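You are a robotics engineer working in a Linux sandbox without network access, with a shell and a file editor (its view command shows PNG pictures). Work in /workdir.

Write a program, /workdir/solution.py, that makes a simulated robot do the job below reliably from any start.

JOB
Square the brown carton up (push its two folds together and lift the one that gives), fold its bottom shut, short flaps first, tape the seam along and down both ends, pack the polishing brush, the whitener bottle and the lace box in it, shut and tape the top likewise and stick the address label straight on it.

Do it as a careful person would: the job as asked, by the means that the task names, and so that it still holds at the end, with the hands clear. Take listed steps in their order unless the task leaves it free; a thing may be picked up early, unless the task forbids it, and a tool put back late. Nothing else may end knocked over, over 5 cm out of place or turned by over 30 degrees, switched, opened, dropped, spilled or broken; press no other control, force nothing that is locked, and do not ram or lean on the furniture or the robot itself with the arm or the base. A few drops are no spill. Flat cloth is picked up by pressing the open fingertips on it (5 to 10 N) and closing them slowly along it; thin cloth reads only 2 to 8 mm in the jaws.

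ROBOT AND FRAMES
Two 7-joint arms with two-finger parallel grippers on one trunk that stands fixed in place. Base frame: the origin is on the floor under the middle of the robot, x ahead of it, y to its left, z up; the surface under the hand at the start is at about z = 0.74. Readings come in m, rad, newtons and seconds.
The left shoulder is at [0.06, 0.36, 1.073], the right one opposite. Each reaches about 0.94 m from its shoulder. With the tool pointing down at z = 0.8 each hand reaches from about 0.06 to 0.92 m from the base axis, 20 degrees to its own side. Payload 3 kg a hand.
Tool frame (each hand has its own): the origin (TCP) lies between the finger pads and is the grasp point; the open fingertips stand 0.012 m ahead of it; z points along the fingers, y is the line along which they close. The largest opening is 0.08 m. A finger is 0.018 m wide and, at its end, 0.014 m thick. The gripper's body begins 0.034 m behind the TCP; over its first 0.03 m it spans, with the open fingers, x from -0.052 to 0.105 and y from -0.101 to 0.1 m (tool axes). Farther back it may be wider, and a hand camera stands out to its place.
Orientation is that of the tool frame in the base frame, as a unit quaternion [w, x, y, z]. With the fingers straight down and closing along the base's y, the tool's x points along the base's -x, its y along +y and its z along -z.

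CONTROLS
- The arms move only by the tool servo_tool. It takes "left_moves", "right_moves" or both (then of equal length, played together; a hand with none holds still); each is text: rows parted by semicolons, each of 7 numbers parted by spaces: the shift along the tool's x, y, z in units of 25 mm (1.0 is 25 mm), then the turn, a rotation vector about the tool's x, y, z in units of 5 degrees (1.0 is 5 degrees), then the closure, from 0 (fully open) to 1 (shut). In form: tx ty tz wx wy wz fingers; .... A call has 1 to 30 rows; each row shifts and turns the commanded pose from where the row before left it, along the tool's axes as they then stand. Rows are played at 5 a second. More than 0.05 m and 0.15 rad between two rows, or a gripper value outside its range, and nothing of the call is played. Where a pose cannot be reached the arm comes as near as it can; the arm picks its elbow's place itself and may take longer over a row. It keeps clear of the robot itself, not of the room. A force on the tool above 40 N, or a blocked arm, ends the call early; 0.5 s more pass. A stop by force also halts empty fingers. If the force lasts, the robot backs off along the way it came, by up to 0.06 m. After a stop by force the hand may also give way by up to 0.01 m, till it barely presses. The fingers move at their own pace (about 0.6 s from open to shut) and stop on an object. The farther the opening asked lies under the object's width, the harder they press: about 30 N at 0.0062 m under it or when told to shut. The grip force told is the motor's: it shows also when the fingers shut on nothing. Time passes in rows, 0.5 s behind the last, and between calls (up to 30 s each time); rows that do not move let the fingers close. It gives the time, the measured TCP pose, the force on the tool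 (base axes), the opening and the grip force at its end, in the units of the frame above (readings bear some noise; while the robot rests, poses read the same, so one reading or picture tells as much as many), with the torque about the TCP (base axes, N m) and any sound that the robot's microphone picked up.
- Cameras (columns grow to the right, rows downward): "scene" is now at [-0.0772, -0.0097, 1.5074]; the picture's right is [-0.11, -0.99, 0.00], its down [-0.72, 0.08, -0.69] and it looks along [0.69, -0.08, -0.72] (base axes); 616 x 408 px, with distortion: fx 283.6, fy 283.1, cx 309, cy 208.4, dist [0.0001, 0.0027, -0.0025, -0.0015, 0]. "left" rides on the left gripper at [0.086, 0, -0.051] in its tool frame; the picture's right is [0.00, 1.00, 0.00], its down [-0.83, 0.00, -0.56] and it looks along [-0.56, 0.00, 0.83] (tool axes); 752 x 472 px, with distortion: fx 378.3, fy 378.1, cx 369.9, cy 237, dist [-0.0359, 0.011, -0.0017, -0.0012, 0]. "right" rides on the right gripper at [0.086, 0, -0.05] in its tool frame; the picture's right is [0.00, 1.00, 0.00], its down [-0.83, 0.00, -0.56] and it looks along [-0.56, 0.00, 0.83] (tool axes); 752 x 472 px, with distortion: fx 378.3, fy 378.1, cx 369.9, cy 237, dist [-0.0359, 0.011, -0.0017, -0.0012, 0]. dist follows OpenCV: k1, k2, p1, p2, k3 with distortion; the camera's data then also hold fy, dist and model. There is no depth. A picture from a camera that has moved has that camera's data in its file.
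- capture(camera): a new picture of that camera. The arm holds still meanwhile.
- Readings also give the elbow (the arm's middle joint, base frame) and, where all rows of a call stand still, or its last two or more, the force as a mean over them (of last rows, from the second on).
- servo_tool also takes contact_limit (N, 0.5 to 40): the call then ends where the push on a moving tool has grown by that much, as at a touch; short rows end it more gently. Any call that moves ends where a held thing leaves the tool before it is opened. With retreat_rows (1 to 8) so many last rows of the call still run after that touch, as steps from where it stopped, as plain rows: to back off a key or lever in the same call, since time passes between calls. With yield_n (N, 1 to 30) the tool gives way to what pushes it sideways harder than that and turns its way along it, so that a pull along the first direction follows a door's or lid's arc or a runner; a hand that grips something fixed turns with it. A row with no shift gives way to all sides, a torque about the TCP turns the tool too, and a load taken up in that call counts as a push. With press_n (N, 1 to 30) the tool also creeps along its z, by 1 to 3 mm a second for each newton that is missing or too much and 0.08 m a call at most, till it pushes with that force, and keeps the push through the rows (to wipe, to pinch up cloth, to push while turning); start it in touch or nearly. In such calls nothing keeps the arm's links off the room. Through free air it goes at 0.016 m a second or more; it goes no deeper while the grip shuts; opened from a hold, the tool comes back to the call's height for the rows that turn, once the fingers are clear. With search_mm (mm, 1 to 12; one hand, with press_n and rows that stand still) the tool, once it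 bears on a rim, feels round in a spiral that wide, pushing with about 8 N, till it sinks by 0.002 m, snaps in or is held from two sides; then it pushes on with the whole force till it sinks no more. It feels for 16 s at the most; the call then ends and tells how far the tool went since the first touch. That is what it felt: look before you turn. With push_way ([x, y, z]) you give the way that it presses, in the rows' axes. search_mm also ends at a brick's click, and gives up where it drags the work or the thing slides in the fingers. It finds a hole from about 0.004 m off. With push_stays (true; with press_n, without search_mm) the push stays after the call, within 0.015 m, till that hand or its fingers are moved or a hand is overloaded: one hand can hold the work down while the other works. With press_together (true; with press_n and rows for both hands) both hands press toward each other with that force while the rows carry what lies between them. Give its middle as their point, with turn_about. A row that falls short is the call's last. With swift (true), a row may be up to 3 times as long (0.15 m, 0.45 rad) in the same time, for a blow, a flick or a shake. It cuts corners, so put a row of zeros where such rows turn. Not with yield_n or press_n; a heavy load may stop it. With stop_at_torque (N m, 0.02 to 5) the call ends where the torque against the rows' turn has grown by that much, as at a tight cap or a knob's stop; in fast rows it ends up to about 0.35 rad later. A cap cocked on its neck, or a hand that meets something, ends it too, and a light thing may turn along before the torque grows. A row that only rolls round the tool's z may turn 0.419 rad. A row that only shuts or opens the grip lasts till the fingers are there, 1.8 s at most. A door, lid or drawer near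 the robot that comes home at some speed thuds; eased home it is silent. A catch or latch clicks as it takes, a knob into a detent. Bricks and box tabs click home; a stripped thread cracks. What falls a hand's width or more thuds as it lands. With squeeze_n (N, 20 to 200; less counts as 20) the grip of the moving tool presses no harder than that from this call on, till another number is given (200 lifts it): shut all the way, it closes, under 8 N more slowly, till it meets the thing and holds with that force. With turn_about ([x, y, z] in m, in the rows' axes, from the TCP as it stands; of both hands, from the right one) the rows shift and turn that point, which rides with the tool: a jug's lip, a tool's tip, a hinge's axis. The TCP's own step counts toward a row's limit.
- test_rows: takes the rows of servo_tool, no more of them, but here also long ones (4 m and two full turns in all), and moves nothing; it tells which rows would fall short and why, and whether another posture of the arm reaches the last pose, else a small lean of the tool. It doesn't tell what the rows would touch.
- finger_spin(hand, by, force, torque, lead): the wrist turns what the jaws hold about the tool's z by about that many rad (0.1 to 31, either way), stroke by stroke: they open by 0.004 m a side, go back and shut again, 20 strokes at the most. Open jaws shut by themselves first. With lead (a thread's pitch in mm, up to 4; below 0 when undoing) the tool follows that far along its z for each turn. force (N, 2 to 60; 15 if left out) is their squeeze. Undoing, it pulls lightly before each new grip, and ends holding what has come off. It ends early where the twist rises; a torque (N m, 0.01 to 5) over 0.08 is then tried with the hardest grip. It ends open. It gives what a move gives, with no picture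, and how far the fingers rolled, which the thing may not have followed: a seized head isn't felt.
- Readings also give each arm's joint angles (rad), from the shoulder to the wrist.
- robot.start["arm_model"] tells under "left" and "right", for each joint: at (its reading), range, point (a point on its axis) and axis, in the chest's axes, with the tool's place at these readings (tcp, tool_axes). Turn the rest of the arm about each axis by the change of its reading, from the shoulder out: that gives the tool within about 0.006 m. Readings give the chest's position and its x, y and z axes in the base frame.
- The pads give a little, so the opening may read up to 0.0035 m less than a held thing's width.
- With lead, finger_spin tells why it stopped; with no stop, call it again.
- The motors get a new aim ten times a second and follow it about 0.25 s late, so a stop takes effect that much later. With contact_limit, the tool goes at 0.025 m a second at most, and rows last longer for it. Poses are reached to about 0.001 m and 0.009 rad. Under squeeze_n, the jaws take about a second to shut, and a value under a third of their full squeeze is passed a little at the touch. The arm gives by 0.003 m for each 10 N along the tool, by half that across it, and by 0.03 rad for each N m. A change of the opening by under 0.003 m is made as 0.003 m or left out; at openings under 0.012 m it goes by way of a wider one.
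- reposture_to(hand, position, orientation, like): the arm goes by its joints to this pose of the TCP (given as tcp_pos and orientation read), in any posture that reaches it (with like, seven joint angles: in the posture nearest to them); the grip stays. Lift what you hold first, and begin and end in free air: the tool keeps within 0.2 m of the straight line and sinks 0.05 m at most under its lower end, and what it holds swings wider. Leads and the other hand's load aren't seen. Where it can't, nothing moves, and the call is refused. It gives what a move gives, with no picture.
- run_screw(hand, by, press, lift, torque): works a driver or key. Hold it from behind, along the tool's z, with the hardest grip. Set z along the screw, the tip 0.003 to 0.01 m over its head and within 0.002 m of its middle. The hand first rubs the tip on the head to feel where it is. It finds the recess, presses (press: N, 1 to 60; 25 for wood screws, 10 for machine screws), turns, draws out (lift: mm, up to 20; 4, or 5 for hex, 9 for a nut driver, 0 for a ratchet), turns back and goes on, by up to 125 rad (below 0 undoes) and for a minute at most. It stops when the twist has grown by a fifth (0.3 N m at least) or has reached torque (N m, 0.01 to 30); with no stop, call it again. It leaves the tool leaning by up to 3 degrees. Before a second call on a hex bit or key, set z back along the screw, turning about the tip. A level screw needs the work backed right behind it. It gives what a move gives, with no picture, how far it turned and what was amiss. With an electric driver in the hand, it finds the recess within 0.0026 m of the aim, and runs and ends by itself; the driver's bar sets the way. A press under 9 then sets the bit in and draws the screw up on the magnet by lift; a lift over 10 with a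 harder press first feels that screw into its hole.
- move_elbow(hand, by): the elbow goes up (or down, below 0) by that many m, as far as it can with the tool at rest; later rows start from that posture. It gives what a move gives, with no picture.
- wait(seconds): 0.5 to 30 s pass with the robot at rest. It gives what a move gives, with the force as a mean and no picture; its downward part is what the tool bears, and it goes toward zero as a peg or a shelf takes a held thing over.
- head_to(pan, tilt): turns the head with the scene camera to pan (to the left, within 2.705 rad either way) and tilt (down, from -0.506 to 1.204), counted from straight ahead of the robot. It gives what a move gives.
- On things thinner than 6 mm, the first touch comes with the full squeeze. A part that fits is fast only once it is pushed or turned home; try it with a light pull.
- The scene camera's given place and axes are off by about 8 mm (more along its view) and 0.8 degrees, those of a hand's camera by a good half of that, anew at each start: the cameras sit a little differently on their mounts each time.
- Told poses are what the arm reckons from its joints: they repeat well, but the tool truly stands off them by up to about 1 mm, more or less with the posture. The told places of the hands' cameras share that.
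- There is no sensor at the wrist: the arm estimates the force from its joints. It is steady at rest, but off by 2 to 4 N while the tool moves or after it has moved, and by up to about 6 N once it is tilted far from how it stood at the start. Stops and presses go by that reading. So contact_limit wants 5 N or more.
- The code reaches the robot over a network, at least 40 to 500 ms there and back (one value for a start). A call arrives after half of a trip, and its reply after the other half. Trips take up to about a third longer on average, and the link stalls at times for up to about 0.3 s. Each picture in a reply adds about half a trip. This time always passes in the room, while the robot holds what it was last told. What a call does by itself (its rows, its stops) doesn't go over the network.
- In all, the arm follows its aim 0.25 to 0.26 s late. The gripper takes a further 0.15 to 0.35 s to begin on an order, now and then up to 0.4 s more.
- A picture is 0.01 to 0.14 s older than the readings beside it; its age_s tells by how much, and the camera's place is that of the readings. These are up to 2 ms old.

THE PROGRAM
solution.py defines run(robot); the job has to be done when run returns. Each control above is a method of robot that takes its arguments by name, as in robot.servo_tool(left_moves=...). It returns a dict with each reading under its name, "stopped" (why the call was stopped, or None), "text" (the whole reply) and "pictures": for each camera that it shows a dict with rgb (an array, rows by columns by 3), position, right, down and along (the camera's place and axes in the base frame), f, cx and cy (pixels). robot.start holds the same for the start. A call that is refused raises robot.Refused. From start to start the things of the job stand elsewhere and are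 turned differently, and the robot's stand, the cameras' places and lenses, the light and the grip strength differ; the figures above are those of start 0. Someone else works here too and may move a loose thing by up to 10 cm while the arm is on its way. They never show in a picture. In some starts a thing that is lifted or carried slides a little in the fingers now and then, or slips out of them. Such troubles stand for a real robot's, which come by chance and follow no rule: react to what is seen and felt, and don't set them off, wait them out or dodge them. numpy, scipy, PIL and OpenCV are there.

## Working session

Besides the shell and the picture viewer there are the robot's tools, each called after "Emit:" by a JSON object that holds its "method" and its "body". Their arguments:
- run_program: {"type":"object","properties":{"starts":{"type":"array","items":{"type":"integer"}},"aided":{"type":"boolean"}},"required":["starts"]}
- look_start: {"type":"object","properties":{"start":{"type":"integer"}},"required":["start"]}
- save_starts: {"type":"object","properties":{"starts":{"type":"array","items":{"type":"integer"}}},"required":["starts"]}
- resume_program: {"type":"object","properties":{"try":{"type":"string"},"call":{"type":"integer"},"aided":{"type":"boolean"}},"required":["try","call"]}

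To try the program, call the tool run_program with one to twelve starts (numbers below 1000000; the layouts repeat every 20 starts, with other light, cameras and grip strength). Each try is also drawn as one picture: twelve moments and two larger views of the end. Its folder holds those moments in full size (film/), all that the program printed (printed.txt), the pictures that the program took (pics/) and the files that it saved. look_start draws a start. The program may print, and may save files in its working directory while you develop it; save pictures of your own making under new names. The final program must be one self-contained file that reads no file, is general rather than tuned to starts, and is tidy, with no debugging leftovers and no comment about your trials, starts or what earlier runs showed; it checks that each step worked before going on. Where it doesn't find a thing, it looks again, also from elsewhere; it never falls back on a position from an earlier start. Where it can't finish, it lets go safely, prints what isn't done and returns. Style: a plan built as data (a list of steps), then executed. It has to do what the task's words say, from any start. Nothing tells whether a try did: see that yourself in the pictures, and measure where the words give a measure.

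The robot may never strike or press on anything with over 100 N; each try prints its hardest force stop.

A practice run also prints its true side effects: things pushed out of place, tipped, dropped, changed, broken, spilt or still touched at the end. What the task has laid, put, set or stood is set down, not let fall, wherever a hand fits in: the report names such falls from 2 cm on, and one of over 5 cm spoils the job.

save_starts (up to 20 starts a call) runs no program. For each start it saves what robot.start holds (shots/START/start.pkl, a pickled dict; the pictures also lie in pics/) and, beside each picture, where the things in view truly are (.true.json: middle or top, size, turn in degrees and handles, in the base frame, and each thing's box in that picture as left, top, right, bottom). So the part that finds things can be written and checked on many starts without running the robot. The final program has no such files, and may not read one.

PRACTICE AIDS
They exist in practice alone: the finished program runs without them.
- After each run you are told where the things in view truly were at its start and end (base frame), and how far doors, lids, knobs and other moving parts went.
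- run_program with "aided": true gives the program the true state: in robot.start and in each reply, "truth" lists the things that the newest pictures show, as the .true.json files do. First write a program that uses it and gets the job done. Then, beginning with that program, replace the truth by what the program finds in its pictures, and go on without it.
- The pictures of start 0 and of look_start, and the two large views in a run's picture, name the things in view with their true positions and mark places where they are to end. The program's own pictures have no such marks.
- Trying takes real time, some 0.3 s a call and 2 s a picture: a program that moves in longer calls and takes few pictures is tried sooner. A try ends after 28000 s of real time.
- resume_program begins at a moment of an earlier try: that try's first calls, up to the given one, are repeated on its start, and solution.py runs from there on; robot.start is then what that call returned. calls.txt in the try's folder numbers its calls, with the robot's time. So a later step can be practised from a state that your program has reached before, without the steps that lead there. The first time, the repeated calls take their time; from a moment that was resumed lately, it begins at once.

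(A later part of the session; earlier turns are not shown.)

```bash
cd /workdir && cat parts/50_ways*
```

```text
# ---------------------------------------------------------------- ways to set the carton up

def shut_tips(point, normal, R):
    """The pose in which the shut fingertips touch a surface at a point."""
    own = np.abs(normal @ R)
    return placed(point + normal * (0.009 * own[0] + 0.014 * own[1]), R, TIP * Z, 0.0)


def with_hover(poses, height, gap=None):
    """The poses, begun and ended from above."""
    return [shifted(poses[0], height * Z, gap), *poses, shifted(poses[-1], height * Z, gap)]


def glide(first, last, steps):
    """Cartons evenly spaced from after the first up to the last."""
    return [first.with_numbers(first.numbers() + (last.numbers() - first.numbers()) * k / steps)
            for k in range(1, steps + 1)]


def dragging_ways(path):
    """The spread fingertips press on the flat carton and draw it along."""
    ways = []
    for yaw, (along, across) in itertools.product(range(0, 360, 45), ((0, 0), (0.06, 0), (-0.06, 0), (0, -0.06))):
        poses = [placed(c.middle + along * c.along + across * c.across + (TABLE + 0.008) * Z,
                        tool_axes(-Z, heading(c.yaw + yaw)), TIP * Z, OPEN) for c in path]
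        ways.append(Way(with_hover(poses, 0.08), cost=2 * math.hypot(along, across)))
    return ways


def opening_ways(carton, hand):
    """The fingertips' edges push the two folds together; the right one follows its fold up and back."""
    outward, lean = (-carton.along, 6) if hand == "left" else (carton.along, 8)
    R = tool_axes(leaning(outward, lean), -carton.along)
    poses = []
    for k, shear in enumerate((2, 2, 5, 8, 14, 21, 30, 40, 50, 60, 70, 80, 89, 75, 60, 45, 35, 25, 25)):
        squeeze = np.interp(k, (0, 1, 3, 6, 17, 18), (-0.012, 0.007, 0.0055, 0.001, 0.001, -0.011))
        fold = np.interp(shear, (2, 90), (0, 0.02)) - (LENGTH + WIDTH) / 2
        if hand == "left":
            stop = max(CARD * sin(shear), (CARD - 0.0612 * cos(shear)) / sin(shear) + 0.0368)
            along, up = fold - stop + squeeze, np.interp(k, (6, 9), (0.003, 0.006))
        else:
            along, up = fold + LENGTH + WIDTH * cos(shear) - squeeze, 0.003 + WIDTH * sin(shear)
        edge = vec(-0.009 if hand == "left" else 0.009, 0, TIP)
        poses.append(placed(carton.middle + along * carton.along + (TABLE + up) * Z, R, edge, 0.0))
    return [Way(with_hover(poses, 0.11))]


def standing_ways(carton, goal):
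    """One finger hooks under the upper layer's near flap; the hand tips the tube up, pinches it, lifts it and sets it down."""
    span = HEIGHT + 2 * FLAP
    pivot = carton.middle + carton.across * span / 2 + TABLE * Z
    lip = -carton.across * span + (CARD + WIDTH * sin(carton.shear)) * Z
    drag = goal.at(0, WIDTH * sin(goal.shear) / 2, FLAP) - (pivot + turn(-carton.along, 90) @ lip)
    ways = []
    for camera, pitch, skew, along in itertools.product((1, -1), (40, 50), (-15, 0, 30), (0, 0.05)):
        def hold(angle, gap, by=0.0 * Z):
            R = tool_axes(leaning(-carton.across, 90 - max(angle, pitch)), -camera * carton.along) @ turn(Y, skew)
            point = pivot + turn(-carton.along, angle) @ lip + along * carton.along + by
            return placed(point, R, vec(0, -camera * gap / 2, -0.016 + 0.0002 * abs(skew)), gap)

        poses = [hold(0, 0.05, by) for by in (0.1 * Z - 0.05 * carton.across, -0.01 * Z - 0.035 * carton.across, -0.01 * Z)]
        poses += [hold(angle, 0.05) for angle in (0, 10, 20, 28, 35)]
        poses += [hold(35, gap) for gap in (0.04, 0.03, 0.02, 0.01, 0)]
        poses += [hold(35 + 55 * k, 0, k * (drag + 0.025 * Z)) for k in np.linspace(0, 1, 7)[1:]]
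        poses += [hold(90, 0, drag)]
        poses += [poses[-1]._replace(gap=0.04), shifted(poses[-1], 0.08 * Z, 0.04)]
        ways.append(Way(poses, cost=0.01 * (pitch - 40) + 0.003 * abs(skew) + 2 * along))
    return ways


def pinching_ways(path, hand):
    """The hand pinches a short flap of the standing carton and goes along with it through a path."""
    lifts = [0] + [0.003] * (len(path) - 2) + [0]
    off_corner = np.interp(path[0].shear, (20, 50), (0.045, 0))
    ways = []
    for end, camera, (lean, height) in itertools.product((1, -1), (1, -1), ((0, 0.06), (16, 0.071))):
        poses = []
        for carton, lift in zip(path, lifts):
            run = heading(carton.yaw + carton.shear)
            point = carton.at(end * LENGTH / 2, 0, height + lift) + end * (cross(run, Z) * CARD / 2 - run * off_corner)
            poses.append(Pose(point, tool_axes(leaning(-camera * run, lean), camera * run), 0.0))
        poses = [poses[0]._replace(gap=0.04), *poses, poses[-1]._replace(gap=0.04)]
        ways.append(Way(with_hover(poses, 0.07), end if hand == "left" else -end, 0.015 * lean))
    return ways


def caging_ways(path, hand):
    """The open fingers straddle a corner of a carton whose flaps are folded, and go along with it through a path."""
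    ways = []
    for (end, side), (lean, camera) in itertools.product(itertools.product((1, -1), repeat=2), ((0, 1), (20, 1), (0, -1))):
        poses = []
        for carton, off in ((path[0], 0.016), *((carton, -0.002) for carton in path), (path[-1], 0.016)):
            out = unit(end * carton.along + side * carton.across)
            point = carton.at(end * (LENGTH / 2 + CARD), side * (WIDTH / 2 + CARD), -0.02) + (off - 0.035) * out
            poses.append(placed(point, tool_axes(leaning(out, lean), camera * out), vec(-0.009 * camera, 0, TIP), 0.07))
        if camera > 0 or path[0].shut:
            ways.append(Way(with_hover(poses, 0.08), (end + 2 * side) * (1 if hand == "left" else -1)))
    return ways


# ---------------------------------------------------------------- ways to pick things up

Grip = namedtuple("Grip", "point axes width")
ROLLER, ROLLER_RADIUS = vec(0.142, -0.0495, TABLE + 0.03), 0.012
GRIPS = {
    BOX: [Grip(vec(0.006 * camera, 0, TABLE + 0.021), tool_axes(-Z, camera * X), 0.048) for camera in (1, -1)],
    BRUSH: [Grip(vec(-0.014 * camera, 0, TABLE + 0.029), tool_axes(-Z, camera * X), 0.042) for camera in (1, -1)],
    BOTTLE: [Grip((TABLE + 0.068) * Z, tool_axes(leaning(heading(a), 20), heading(a)), 0.028) for a in range(0, 360, 30)],
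    FALLEN: [Grip(FALLEN_CAP + x * X, tool_axes(leaning(X, lean), camera * X), width)
             for x, lean, camera, width in ((0.002, 42, -1, 0.028), (0.002, 18, 1, 0.028), (-0.034, 0, 1, 0.04), (-0.034, 0, -1, 0.04))],
    GUN: [Grip(vec(x, -0.017, ROLLER[2]), tool_axes(leaning(-X, tilt), camera * X), 0.022)
          for x, tilt, camera in ((-0.034, 25, 1), (-0.032, 14, -1))],
}
BULKS = {
    BOX: [(x, 0, 0.015, 0.03) for x in (-0.02, 0.02)],
    BRUSH: [(x, 0, 0.019, 0.03) for x in (-0.04, 0, 0.04)],
    BOTTLE: [(0, 0, 0.025, 0.03)],
    FALLEN: [(-0.012, 0, 0.021, 0.03)],
    GUN: [*((0.036 + 0.028 * cos(a), 0.01 + 0.028 * sin(a), 0.03, 0.031) for a in range(0, 360, 60)),
          *((*ROLLER[:2], z, 0.013) for z in (0.015, 0.045)), (0.105, -0.028, 0.03, 0.026),
          *((x, -0.017, 0.03, 0.018) for x in (-0.08, -0.11, -0.138))],
}


def load_of(name, grip):
    """Balls that cover a thing, in the axes of the tool that holds it."""
    balls = np.array(BULKS[name])
    return (balls[:, :3] + TABLE * Z - grip.point) @ grip.axes, balls[:, 3]


def stood_up(grip):
    """A grip on the fallen bottle, as a grip on the standing one."""
    tip = turn(Y, -90)
    return Grip(tip @ (grip.point - FALLEN_CAP) + (TABLE + 0.0635) * Z, tip @ grip.axes, grip.width)


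def fetching_ways(pose, grips):
    """The hand comes down on a thing that stands at a pose."""
    holds = [Pose(posed(grip.point, pose), turn(Z, pose[2]) @ grip.axes, min(grip.width + 0.036, 0.072)) for grip in grips]
    return [Way([shifted(hold, 0.11 * Z), hold], note=grip) for hold, grip in zip(holds, grips)]


def gazing_ways(target, slant):
    """The hand's camera looks down on a point of the table."""
    return [Way([placed(vec(*target[:2], TABLE) - 0.42 * leaning(heading(a), slant),
                        tool_axes(leaning(heading(a), slant - 28), heading(a)), CAMERA, OPEN)]) for a in FULL_TURN]


def sliding_ways(top, by):
    """The shut fingers press on a thing's top and slide it along."""
    return [Way(with_hover([placed(point, tool_axes(-Z, heading(yaw)), TIP * Z, 0.0) for point in (top, top + by)], 0.08))
            for yaw in FULL_TURN]


# ---------------------------------------------------------------- ways to shut and tape it

HANDOVER, RESUME = 6, 9
TOP_GIVE, WALL_PUSH = 0.006, 6.5


def short_flap_ways(carton, hand):
    """The open hand's inner finger folds a short flap in and down, then creases it against its wall."""
    line = [(-0.025, 0.125), (-0.025, 0.065), (-0.01, 0.065), (0.015, 0.055), (0.03, 0.04), (0.04, 0.02), (0.042, 0),
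            (0.042, -0.038), (0.026, -0.038), (0.042, -0.038), (0.042, 0.02), (0.03, 0.125)]
    ways = []
    for end in (1, -1):
        out = end * carton.along
        for side in (1, -1):
            R = tool_axes(-Z, side * carton.across * cos(20) + out * sin(20))
            inner = vec(0, -0.047 * np.sign(R[:, 1] @ out), TIP)
            poses = [placed(carton.at(end * (LENGTH / 2 - d), 0, z - 0.003), R, inner, OPEN) for d, z in line]
            ways.append(Way(poses, end if hand == "left" else -end))
    return ways


def long_flap_ways(carton, hand):
    """The shut fingers push a long flap over from outside, press it and lift off."""
    line = [(0, 0.125, 0.03), (0, 0.066, 0.03), (0, 0.066, 0.004), (15, 0.066, 0), (35, 0.06, 0), (60, 0.052, 0),
            (78, 0.045, 0), (92, 0.042, 0), (50, 0.052, 0.004), (25, 0.08, 0.02), (0, 0.125, 0.03)]
    ways = []
    for side in (1, -1):
        out = side * carton.across
        holds = [(tool_axes(leaning(out, lean), turn(Z, yaw) @ out), 0.004 * abs(lean - 20) + 0.003 * abs(yaw))
                 for lean in (0, 15, 30, 45) for yaw in (-30, 0, 30)]
        for end in (1, -1):
            for skew in (0, 30, 60):
                towards = end * carton.along * cos(skew) + out * sin(skew)
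                holds.append((tool_axes(leaning(towards, 24), towards), 0.15))
        for R, cost in holds:
            poses = []
            for angle, radius, off in line:
                normal = out * cos(angle) + Z * sin(angle)
                point = carton.at(0, side * WIDTH / 2, 0) + radius * (Z * cos(angle) - out * sin(angle))
                poses.append(shut_tips(point + normal * (CARD + off), normal, R))
            ways.append(Way(poses, side if hand == "left" else -side, cost))
    return ways


def tape_ways(carton, grip):
    """The gun's roller runs up one end wall, along the seam and down the other end wall, clearing the corners."""
    end, r = LENGTH / 2 + CARD, ROLLER_RADIUS
    wall, top = end + r - 0.012, r - TOP_GIVE
    ways = []
    for way in (1, -1):
        travel = way * carton.along
        for first, last, cost in ((-10, 66, 0), (3, 62, 0.1)):
            line = [(-end - 0.05, 0.04, first), (-end - 0.03, -0.058, first), (-wall, -0.058, first),
                    (-wall, r + 0.012, first), (-end + 0.008, top, first / 2), (-end + 0.004, top, first / 2),
                    (-0.06, top, 8), (-0.02, top, 16), (0.02, top, 24), (0.06, top - 0.001, 33),
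                    (end - 0.003, top - 0.001, 48), (end + 0.028, r, 50), (end + 0.028, -0.014, last),
                    (wall, -0.014, last), (wall, 0, last), (wall, -0.056, last),
                    (end + 0.035, -0.055, last), (end + 0.07, 0.06, 35)]
            poses = []
            for along, up, lean in line:
                x, y = leaning(travel, lean), leaning(travel, 90 + lean)
                axes = np.column_stack([x, y, cross(x, y)])
                roller = carton.at(way * along, 0, CARD + up)
                poses.append(Pose(roller + axes @ (grip.point - ROLLER), axes @ grip.axes, 0.0))
            ways.append(Way(poses, way, cost, grip))
    return ways


def holding_ways(carton, way):
    """At the seam's far end each fingertip takes a long flap down, closing in as the flap does."""
    ways = []
    for yaw, lean, camera in itertools.product((0, 12, -12, 24, -24), (0, 25, 45), (1, -1)):
        towards = way * heading(carton.yaw + yaw)
        R = tool_axes(leaning(towards, lean), camera * towards)
        ways.append(Way([placed(carton.at(way * (0.1 - 0.04 * abs(sin(yaw))), 0, up), R,
                                vec(camera * 0.009 * bool(lean), 0, TIP), gap)
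                         for up, gap in ((0.09, OPEN), (0.052, OPEN), (0.025, 0.063), (CARD, 0.058))], cost=0.005 * abs(yaw)))
    return ways


def steadying_ways(carton, way):
    """The shut fingers press on the top, behind the gun or beside its track."""
    ways = []
    for along, across in ((-0.05, 0), (-0.1, 0), (-0.1, 0.06), (-0.1, -0.06), (-0.04, 0.06), (0.03, -0.072)):
        for azimuth, (lean, camera) in itertools.product(range(0, 360, 45), ((20, 0), (20, 90), (45, 180))):
            R = tool_axes(leaning(heading(azimuth), lean), heading(azimuth + camera))
            pose = shut_tips(carton.at(way * along, way * across, CARD), Z, R)
            ways.append(Way([shifted(pose, up * Z) for up in (0.05, 0.015, 0)], cost=abs(along) + 5 * abs(across)))
    return ways


def inspecting_ways(carton, way):
    """The hand's camera looks at one end of the seam and the wall below it."""
    ways = []
    for yaw, slant, camera in itertools.product((0, 25, -25), (48, 36, 24), (1, -1)):
        out = way * heading(carton.yaw + yaw)
        eye = carton.at(way * 0.09, 0, 0) - 0.28 * leaning(out, slant)
        pose = placed(eye, tool_axes(leaning(out, slant - 30 * camera), camera * out), CAMERA, OPEN)
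        ways.append(Way([pose], cost=0.004 * abs(yaw) + 0.015 * (48 - slant)))
    return ways


def turning_line(carton, out):
    """Points on the axis that the carton is rolled about, beside one wall, with the roll that goes with each."""
    half = np.abs(carton.frame()[1].T @ out) @ (LENGTH / 2, WIDTH / 2, 0) + CARD
    before, after, clamp = RIM[BOTTOM_UP] - 0.072, TABLE + 0.075, -0.005
    line = [(0.035, before + 0.12, 0), (0.016, before, 0), (clamp, before, 0), (clamp, before + 0.03, 0)]
    line += [(clamp, 0.99, roll) for roll in range(0, 181, 30)]
    line += [(clamp, after + 0.02, 180), (clamp, after - 0.001, 180), (0.016, after, 180), (0.04, after + 0.1, 180)]
    return [(carton.middle + (half + off) * out + z * Z, roll) for off, z, roll in line]


def rolling_ways(carton, out):
    """The spread fingertips lie nearly flat on a wall, where alone they have a hold, and roll the carton over."""
    ways = []
    for sense, level in itertools.product((1, -1), (30, 90, 150)):
        poses = []
        for point, roll in turning_line(carton, out):
            lean = np.interp(roll, (level - 30, level + 30), (11, -11))
            R = turn(out, sense * roll) @ tool_axes(leaning(out, 90 - lean), -Z)
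            poses.append(placed(point + 0.009 * abs(sin(lean)) * out, R, TIP * Z, 0.05))
        ways.append(Way(poses))
    return ways


def backing_ways(carton, out):
    """The edge of the shut fingertips is the pivot on the opposite wall."""
    ways = []
    for (lean, camera), swivel in itertools.product(((42, -1), (26, -1), (26, 1)), (0, 35, -35, 65, -65)):
        R = turn(out, swivel) @ tool_axes(leaning(out, 90 - lean), camera * Z)
        ways.append(Way([placed(point - 0.006 * Z, R, vec(0.009 * camera, 0, TIP), 0.0)
                         for point, _ in turning_line(carton, out)], cost=0.002 * abs(swivel)))
    return ways


# ---------------------------------------------------------------- ways to pack it

ENTRY = [(0, 0.012, 0.259, 10, 0), (0, 0.012, 0.142, 10, 0), (0, 0.028, 0.138, 10, 0), (0.006, 0.027, 0.104, 5, 5)]
STOWAGE = {
    BOX: (-1, -1, [*ENTRY, (0.028, 0.0265, 0.064, 0, 18), (0.028, 0.0265, 0.047, 0, 18), (0.02, 0.0265, 0.04, 0, 11),
                   (0.02, 0.0265, 0.0315, 0, 11)]),
    BRUSH: (1, 1, [*ENTRY, (0.033, 0.0265, 0.064, 0, 18), (0.033, 0.0265, 0.049, 0, 18), (0.021, 0.0265, 0.043, 0, 11),
                   (0.021, 0.0265, 0.036, 0, 11)]),
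    BOTTLE: (-1, 1, [(0, 0.052, 0.294, -20, 0), (0, 0.052, 0.159, -20, 0), (0, 0.041, 0.149, -20, 0),
                     (0.022, 0.042, 0.124, -20, 7), (0.023, 0.045, 0.088, -20, 7), (0.018, 0.045, 0.083, -20, 0),
                     (0.018, 0.045, 0.073, -20, 0)]),
}


def stowing_ways(carton, name):
    """The hand barely fits the carton, so first one side of it and then the other passes the flaps' edges.

    The things end close together in the middle, where the short flaps do not sweep.
    """
    end, side, line = STOWAGE[name]
    poses = []
    for along, across, height, pitch, roll in line:
        R = turn(-end * carton.across, roll) @ tool_axes(leaning(side * carton.across, pitch), -side * carton.across)
        poses.append(Pose(carton.at(end * along, side * across, TABLE + height - RIM[UPRIGHT]), R, 0.0))
    return [Way(poses + [shifted(poses[-1], up * Z, GRIPS[name][0].width + 0.016) for up in (0.04, 0.19)])]


# ---------------------------------------------------------------- ways to label it

LABEL_LENGTH, LABEL_TAB = 0.114, 0.03
LABEL_LOAD = (np.array([(x, 0, z) for x in (-0.02, 0.02) for z in (0.04, 0.09)]), np.full(4, 0.025))


def by_the_tab(root, ahead, pitch, camera, gap):
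    """The pose in which the fingers have the label's tab between them, with the tab's root at a point."""
    return placed(root, tool_axes(leaning(-ahead, 90 - pitch), camera * cross(Z, ahead)), (TIP + 0.016) * Z, gap)


def peeling_ways(pose, camera):
    """The fingers take the tab that overhangs the feeder and draw it up and forward."""
    ahead = heading(pose[2])
    root = posed(vec(LABEL_TAB - LABEL_LENGTH / 2, 0, TABLE + 0.075), pose)
    line = [(-0.04, 0.08, 0.04), (-0.035, -0.006, 0.04), (0, -0.006, 0.04), (0, 0, 0.02), (0, 0, 0), (0.036, 0.073, 0),
            (0.036, 0.16, 0)]
    return [Way([by_the_tab(root + far * ahead + up * Z, ahead, 42, camera, gap) for far, up, gap in line])]


def laying_ways(carton, camera):
    """The hanging label's far end goes down first and the rest bends after it; then the fingers slide off the tab."""
    ways = []
    for way in (1, -1):
        ahead, end = way * carton.along, carton.at(way * LABEL_LENGTH / 2, -0.041, CARD + 0.002)
        line = [(40, 49, 0.06), (40, 49, 0.002), (43, 40, 0), (47, 30, 0), (52, 20, 0), (58, 11, 0)]
        poses = [by_the_tab(end + up * Z - (LABEL_LENGTH - LABEL_TAB) * leaning(-ahead, 90 - slope), ahead, pitch, camera, 0.0)
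                 for pitch, slope, up in line]
        poses += [shifted(poses[-1], up * Z - back * poses[-1].R[:, 2], 0.012) for up, back in ((0, 0), (0.002, 0.025), (0.06, 0.04))]
        ways.append(Way(poses))
    return ways


def dabbing_ways(carton, pose):
    """The shut fingers press the label down along its middle and at its corners. A stroke would drag the carton."""
    spots = [(x, 0) for x in (0, -0.023, -0.046, 0.023, 0.046)] + [(x, y) for x in (0.046, -0.046) for y in (0.022, -0.022)]
    ways = []
    for yaw, lean in itertools.product(range(0, 360, 90), (0, 25)):
        R = tool_axes(leaning(heading(pose[2] + yaw), lean), heading(pose[2] + yaw))
        poses = [shut_tips(posed(vec(x, y, RIM[carton.stance] + CARD), pose), Z, R) for x, y in spots]
        ways.append(Way(with_hover(poses, 0.07), cost=0.01 * lean))
    return ways
```

```bash
cd /workdir && cat parts/71_handle* parts/72_square*
```

```text
def take(bench, hand, name, pickings, squeeze):
    """Picks a thing up from the table, after a last look at it from above."""
    hands, pose = bench.hands, bench.things[name]
    merit, choice = beside(pickings, *hands.parked_balls(OTHER[hand]))
    bench.begin((merit, choice and {hand: choice}))
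    seen = bench.sight(bench.view(hand), name, pose, seen=0.3)
    if seen:
        change = vec(*(seen.pose - pose)[:2], wrap(seen.pose[2] - pose[2], SYMMETRY[name]))
        if np.linalg.norm(change[:2]) > 0.008 or abs(change[2]) > 8:
            bench.things[name] = seen.pose
            raise Trouble(f"the {name} has been moved")
        pose = pose + change * (seen.seen > 0.85)
    elif name not in bench.found_again:
        bench.lost[name] = bench.things.pop(name)
        raise Trouble(f"the {name} is not under the hand")
    grip = choice.way.note
    hold = fetching_ways(pose, [grip])[0].poses[1]
    hands.move(hand, shifted(hold, 0.055 * Z), step=0.015)
    if hands.move(hand, hold, step=0.005, hold=1, contact_limit=10):
        raise Trouble(f"the {hand} hand met something above the {name}")
    hands.grip({hand: 0}, hold=6, squeeze_n=squeeze)
    if not (grip.width - 0.005 if bench.kind(name) is KINDS[name] else 0.025) < hands.gap(hand) < grip.width + 0.005:
        raise Trouble(f"the {hand} hand missed the {name}")
    del bench.things[name]
    bench.held[hand], hands.load[hand] = (name, grip, pose), load_of(name, grip)
    hands.shift(hand, 0.11 * Z, step=0.015)


def is_free(bench, name, spot, margin=0.0):
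    covered = np.concatenate([points_of(block) for block in blocks_of(name, spot)])
    return spot[0] > bench.edge + 0.04 and clearance(covered, margin, [bench.carton.block(), *bench.blocks(name)]) > 0


def setting_plan(bench, hand, name, grip, pose, wanted):
    """The choice and the spot for setting a thing down: the wanted one, where it was taken from, or near there."""
    for spot in (wanted, pose, *(pose + far * heading(way) for far in (0.03, 0.06) for way in range(0, 360, 60))):
        if spot is pose or is_free(bench, name, spot):
            ways = [way for yaw in (FULL_TURN if name == BOTTLE else (0,)) for way in fetching_ways(spot + yaw * Z, [grip])]
            rated = bench.choose({hand: ways}, [bench.carton.block()], each=THOROUGH, load=NO_LOAD)
            if rated[1]:
                return rated, spot
    return (0, None), None


def put_back(bench, hand, aside=None):
    """Sets what a hand holds down where it belongs, or aside from where it was taken."""
    hands = bench.hands
    name, grip, pose = bench.held[hand]
    rated, spot = setting_plan(bench, hand, name, grip, pose, bench.homes.get(name, pose) if aside is None else pose + aside)
    hover, hold = bench.take_up(rated)[hand]
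    hands.alight({hand: hold._replace(gap=0)})
    hands.grip({hand: hold.gap})
    del bench.held[hand]
    bench.things[name], hands.load[hand] = spot, NO_LOAD
    hands.move(hand, hover, step=0.025)


def lift_aside(bench, hand, name, pickings, by):
    take(bench, hand, name, pickings, GENTLE)
    put_back(bench, hand, by)


def slide_aside(bench, rated):
    hands = bench.hands
    (hand, poses), = bench.begin(rated).items()
    height = hands.feel_down(hand, poses[1], 0.022, 0.01) - 0.003
    hands.move(hand, *(shifted(pose, height * Z) for pose in poses[1:3]), step=0.003, hold=1)
    hands.move(hand, poses[3])
    bench.locate()


def way_aside(bench, name, carton, suits):
    """The move that shifts one of the goods by the shortest free way that suits, or None. The bottle is lifted, others slid."""
    pose, bulk = bench.things[name], [carton.block()]
    block, = blocks_of(name, pose)
    others = bench.blocks(name) + bulk
    needed = min(0.008, clearance(points_of(block), 0.0, others) - 0.001)
    shifts = sorted(itertools.product((0.03, 0.045, 0.06, 0.08, 0.11), FULL_TURN),
                    key=lambda shift: shift[0] * (1 + abs(sin(shift[1]))))
    for by in (far * heading(pose[2] + way) for far, way in shifts):
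        swept = np.concatenate([points_of(block) + k * by for k in (0.3, 0.6, 1)])
        if clearance(swept, 0.0, others) < needed or pose[0] + by[0] < bench.edge + 0.045 or not suits(by):
            continue
        if name == BOTTLE:
            for hand in HANDS:
                grips = [choice.way.note for choice in bench.pickings(name, hand, carton, by)]
                pickings = [c for c in bench.pickings(name, hand, carton) if any(c.way.note is grip for grip in grips)]
                if pickings:
                    return partial(lift_aside, bench, hand, name, pickings, by)
        else:
            rated = bench.choose_either(sliding_ways(block.centre + block.half * Z, by), bulk=bulk, without=[name])
            if rated[0] > 0.3:
                return partial(slide_aside, bench, rated)
    return None


def give_way(bench):
    """Moves the nearest of the goods that can be moved away from the carton. Tells whether there was one."""
    def room(name, by=0 * X):
        return bench.carton.room(blocks_of(name, bench.things[name] + by))

    for name in sorted(set(GOODS) & set(bench.things), key=room):
        move = room(name) < 0.12 and way_aside(bench, name, bench.carton, lambda by: room(name, by) > room(name) + 0.05)
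        if move:
            move()
            return True
    return False


def lies_inside(bench, name):
    """Whether the carton's floor, seen from above, shows the bottle's cap or is covered enough for a thing to be in."""
    view = name in GOODS and bench.carton.stance == UPRIGHT and bench.look_down(bench.carton.middle, 0)
    if not view:
        return False
    floor = view.colour[shape_of(view, [view.project(bench.carton.ring(0, 0.015 - HEIGHT))])]
    light, red, blue = (floor - np.median(floor, 0)).T
    covered = np.mean((light < -0.85) | (np.abs(red) > 0.1) | (blue > 0.15))
    return {BOX: covered > 0.05, BRUSH: covered > 0.185, BOTTLE: teal(light, red, blue).mean() > 0.002}[name]


def find_again(bench, name):
    """A hand looks where the head sees something like a lost thing, in the carton, where it was lost, and all round."""
    looks = [(name, kinds[name]) for kinds in (KINDS, ON_ITS_SIDE) if name in kinds]
    if name in (BOTTLE, FALLEN):
        looks = [(FALLEN, KINDS[FALLEN]), (BOTTLE, KINDS[BOTTLE])]

    def best_in(view, seen):
        found = [(s.match + 0.12 * (own == FALLEN), own, kind, s.pose) for own, kind in looks
                 for s in [view and bench.sight(view, own, seen=seen, kind=kind)] if s and s.match > 0.82]
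        return max(found, key=lambda one: one[0])[1:] if found else None

    hint = best_in(bench.view(), 0.3)
    if not hint and lies_inside(bench, name):
        print(f"The {name} has fallen into the carton.")
        del bench.lost[name]
        return
    targets = [bench.lost[name], *(bench.carton.middle + 0.2 * heading(way) for way in range(0, 360, 60))]
    for _ in range(12):
        if not hint and not targets:
            return
        target = hint[2] if hint else targets.pop(0)
        hint = best_in(bench.look_down(target, 0 if name in (BOTTLE, FALLEN) else 18), 0.7)
        if hint and math.dist(hint[2][:2], target[:2]) < 0.06:
            own, kind, pose = hint
            bench.found_again[own], bench.things[own] = kind, pose
            del bench.lost[name]
            return


def need(name, bench):
    if name in bench.lost or name == BOTTLE and FALLEN in {**bench.lost, **bench.things}:
        raise Trouble(f"the {name} is not to be found")


def stand_bottle_up(bench):
    """Takes the fallen bottle by its cap and sets it down with the hand tipped. Where need be, first lays it handier."""
    def pickings(hand, grip, by=0 * X):
        return [choice for choice in bench.pickings(FALLEN, hand, bench.carton, by) if choice.way.note is grip]

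    pose = bench.things[FALLEN]
    by_cap, by_body = (list(itertools.product(HANDS, grips)) for grips in (GRIPS[FALLEN][:2], GRIPS[FALLEN][2:]))
    for hand, grip in by_cap:
        if pickings(hand, grip):
            take(bench, hand, FALLEN, pickings(hand, grip), GENTLE)
            bench.held[hand] = BOTTLE, stood_up(grip), pose
            return put_back(bench, hand)
    for far, way, yaw in itertools.product((0.02, 0.07, 0.13), range(0, 360, 60), range(0, 360, 45)):
        by = far * heading(way) + yaw * Z
        if is_free(bench, FALLEN, pose + by, 0.01) and any(pickings(hand, grip, by) for hand, grip in by_cap):
            for hand, grip in by_body:
                if pickings(hand, grip) and pickings(hand, grip, by):
                    return lift_aside(bench, hand, FALLEN, pickings(hand, grip), by)
    raise Trouble("the fallen bottle is out of reach")


def best_of(candidates, rate, patience=250):
    """The best of the first candidates: the more have been rated, the less is enough. `rate` is told the merit to beat."""
    best = (0, None)
    for tried, candidate in enumerate(itertools.islice(candidates, 3 * patience)):
        best = max(best, (rate(candidate, best[0]), candidate), key=lambda rated: rated[0])
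        if best[0] > np.interp(tried, (0, patience), (0.9, 0.25)):
            break
    return best


def slides(bench):
    """Free paths along which the flat carton can be slid, the shortest first."""
    carton, blocks = bench.carton, bench.blocks()
    outline = carton._replace(x=0, y=0, yaw=0).points()
    needed = min(0.012, carton.room(blocks) - 0.001)
    queue, met = [(0, (0, 0, 0), [])], {(0, 0, 0)}
    while queue:
        far, cell, path = heapq.heappop(queue)
        here = carton.with_numbers(carton.numbers() + np.pad(vec(0.015, 0.015, 5) * cell, (0, 5)))
        room = clearance(posed(outline, here[1:4]), 0.0, blocks)
        if room < needed or here.x < min(bench.edge + 0.07, carton.x) or far > 0.35:
            continue
        if room > 0.012:
            yield path + [here]
        for step in itertools.product((-1, 0, 1), repeat=3):
            beyond = tuple(np.add(cell, step))
            if beyond not in met:
                met.add(beyond)
                heapq.heappush(queue, (far + 0.015 * np.linalg.norm(step), beyond, path + [here]))


def opened(flat):
    x, y, _ = flat.middle - 0.003 * flat.along
    return flat._replace(x=x, y=y, shear=25)


def reach_merit(bench, carton, each):
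    """How well both hands reach the short flaps of the standing carton."""
    return bench.choose(for_both(pinching_ways, [carton, carton]), [carton.body()], each=each)[0]


def standing_plan(bench, carton, each, to_beat=0):
    """The merit, the choice and the goal for standing the lying carton up where both hands can reach it."""
    def standing(along, across):
        return Carton(BOTTOM_UP, *(carton.middle + along * carton.along + across * carton.across)[:2], carton.yaw, 28)

    hooks = [way._replace(poses=way.poses[:9]) for way in standing_ways(carton, standing(0, 0))]
    best, hook = (0, None, None), bench.choose_either(hooks, each=each)[0]
    for along, across in sorted(itertools.product(np.arange(-0.1, 0.11, 0.05), repeat=2), key=np.linalg.norm):
        if hook <= to_beat or best[0] > min(0.8, 0.8 * hook):
            break
        goal, midway = standing(along, across), standing(along / 2, across / 2 + 0.04)
        if goal.room(bench.blocks()) > 0.02 and midway.room(bench.blocks()) > 0.01 and goal.overhang(bench.edge) < -0.01:
            reach = 1.2 * reach_merit(bench, standing(along, across + 0.02)._replace(shear=22), 2 * each)
            if reach > max(best[0], to_beat):
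                merit, choices = bench.choose_either(standing_ways(carton, goal), each=each)
                best = max(best, (min(merit, reach), choices, goal), key=lambda plan: plan[0])
    return best


def opening_merit(bench, flat, to_beat=0):
    if min(flat.x - 0.1, flat.x - flat.along[0] * (LENGTH + WIDTH) / 2) < bench.edge:
        return 0
    merit = bench.choose(for_both(opening_ways, flat), each=6)[0]
    return min(merit, standing_plan(bench, opened(flat), 3, to_beat)[0]) if merit > to_beat else 0


def slide_clear(bench):
    """Slides the flat carton to where the hands can open it and stand it up, moving goods aside where they hem it in."""
    hands = bench.hands

    def rate(path, to_beat):
        merit = opening_merit(bench, path[-1], to_beat)
        return min(merit, 2 * bench.choose_either(dragging_ways(path), each=3)[0]) if merit > to_beat else 0

    for attempt in range(7):
        carton = bench.carton
        if carton.stance != LYING or (standing_plan(bench, carton, 6)[0] > 0.1 if carton.shear > 15 else
                                      opening_merit(bench, carton) > 0.45):
            return
        merit, path = best_of(slides(bench), rate, 1000)
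        if merit < 0.45 and attempt < 4 and give_way(bench):
            continue
        if not path:
            break
        if len(path) == 1:
            return
        tracks = bench.begin(bench.choose_either(dragging_ways(path)))
        bench.expect(path[-1], *path[1:-1:3], path[-1]._replace(shear=min(carton.shear, 8)))
        hands.alight({h: poses[1] for h, poses in tracks.items()})
        hands.play(tracks, 2, -1, step=0.012, swing=0.05, hold=1)
        hands.play(tracks, -1)
        bench.locate()
    raise Trouble("there is no room to open the carton")


def open_carton(bench):
    hands, flat = bench.hands, bench.carton
    if flat.shear > 15:
        return
    tracks = bench.begin(bench.choose(for_both(opening_ways, flat), each=THOROUGH))
    bench.expect(opened(flat), *(opened(flat)._replace(shear=shear) for shear in (10, 15, 20, 30, 36)))
    hands.alight({h: poses[1] for h, poses in tracks.items()})
    hands.play(tracks, 2, 3, step=0.004, hold=1)
    hands.play(tracks, 3, 7, step=0.005)
    hands.play(tracks, 7, 14, step=0.012, hold=8)
    hands.play(tracks, 14, -1, step=0.012)
    hands.play(tracks, -1)
    if bench.locate().shear < 15:
        raise Trouble("the carton did not open")


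def stand_up(bench):
    hands, lying = bench.hands, bench.carton
    if lying.stance != LYING:
        return
    *rated, goal = standing_plan(bench, lying, THOROUGH // 3)
    tracks = bench.begin(rated)
    bench.expect(goal, *(goal._replace(shear=shear) for shear in (18, 24, 36, 42, 50)))
    hands.play(tracks, 1, 4, step=0.02)
    hands.play(tracks, 4, 13, step=0.012, hold=3)
    check_pinch(hands, tracks)
    hands.play(tracks, 13, -3, step=0.015, hold=3)
    hands.play(tracks, -3, -2, step=0.004, hold=1)
    hands.play(tracks, -2, -1, hold=3)
    hands.play(tracks, -1)
    if bench.locate().stance == LYING:
        raise Trouble("the carton did not stand up")


def check_pinch(hands, tracks):
    for hand in tracks:
        if hands.aim[hand].gap == 0 and not 0.0012 < hands.gap(hand) < 0.007:
            raise Trouble(f"the {hand} hand missed the flap")


def carry(bench, rated, goal, hold_at=None):
    """Takes hold of the standing carton and draws it along the chosen ways."""
    hands = bench.hands
    tracks = bench.begin(rated)
    bench.expect(goal, *(goal._replace(shear=goal.shear + more) for more in (-24, -16, -8, 8, 16)))
    if hands.play(tracks, 1, 2, step=0.005, contact_limit=20):
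        raise Trouble("a hand came down on the carton")
    hands.play(tracks, 2, 3, step=0.005, hold=4)
    check_pinch(hands, tracks)
    if hold_at:
        hands.play(tracks, 3, 3 + hold_at, step=0.015, swing=0.1, hold=5)
    hands.play(tracks, 3 + (hold_at or 0), -2, step=0.015, swing=0.1, hold=2)
    hands.play(tracks, -2, -1, hold=3)
    hands.play(tracks, -1)
    return bench.locate()


def places_near(bench, carton, reach, yaws):
    """Free places for the standing carton, the nearest first."""
    steps = np.arange(-reach, reach + 0.001, 0.025)
    places = [carton._replace(x=carton.x + x, y=carton.y + y, yaw=carton.yaw + yaw) for x in steps for y in steps for yaw in yaws]
    places.sort(key=lambda c: math.dist(c[1:3], carton[1:3]) + 0.001 * abs(c.yaw - carton.yaw))
    return (c for c in places if c.overhang(bench.edge) < -0.012 and c.room(bench.blocks()) > 0.02)


def draw_nearer(bench):
    """Where only one hand reaches the carton, that one draws it to where both do. Tells whether it did."""
    carton = bench.carton

    def plan(place, each):
        path = [carton, *glide(carton, place, 3)]
        if min(c.room(bench.blocks()) for c in path[1:]) < 0.012:
            return 0, None
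        return bench.choose_either(pinching_ways(path, "left"), bulk=[carton.body()], each=each)

    def rate(place, to_beat):
        merit = reach_merit(bench, place, 6)
        return min(merit, plan(place, 6)[0]) if merit > to_beat else 0

    place = reach_merit(bench, carton, THOROUGH) < 0.6 and best_of(places_near(bench, carton, 0.15, (0,)), rate)[1]
    return place and carry(bench, plan(place, THOROUGH), place)


def true_up(bench):
    """Shears the standing carton past the square by as much as it springs back."""
    spring = 45
    for _ in range(6):
        carton = bench.carton
        if abs(carton.shear - 90) < 2.5:
            return
        peak = 90 + math.copysign(spring, 90 - carton.shear)

        def plan(square, each):
            sheared = square._replace(shear=peak)
            path = [carton, *glide(carton, square, 5), *glide(square, sheared, 4), *glide(sheared, square, 4)]
            if min(c.room(bench.blocks()) for c in path[2:]) < 0.012 or max(c.overhang(bench.edge) for c in path) > 0.01:
                return 0, None
            return bench.choose(for_both(pinching_ways, path), bulk=[carton.body()], each=each)

        places = places_near(bench, carton._replace(shear=90), 0.1, (0, -15, 15, -30, 30))
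        place = best_of(places, lambda place, to_beat: plan(place, 6)[0], 100)[1]
        if place:
            carry(bench, plan(place, THOROUGH), place, hold_at=9)
        elif not draw_nearer(bench) and not give_way(bench):
            raise Trouble("there is no room to square the carton")
    raise Trouble("the carton does not stay square")
```

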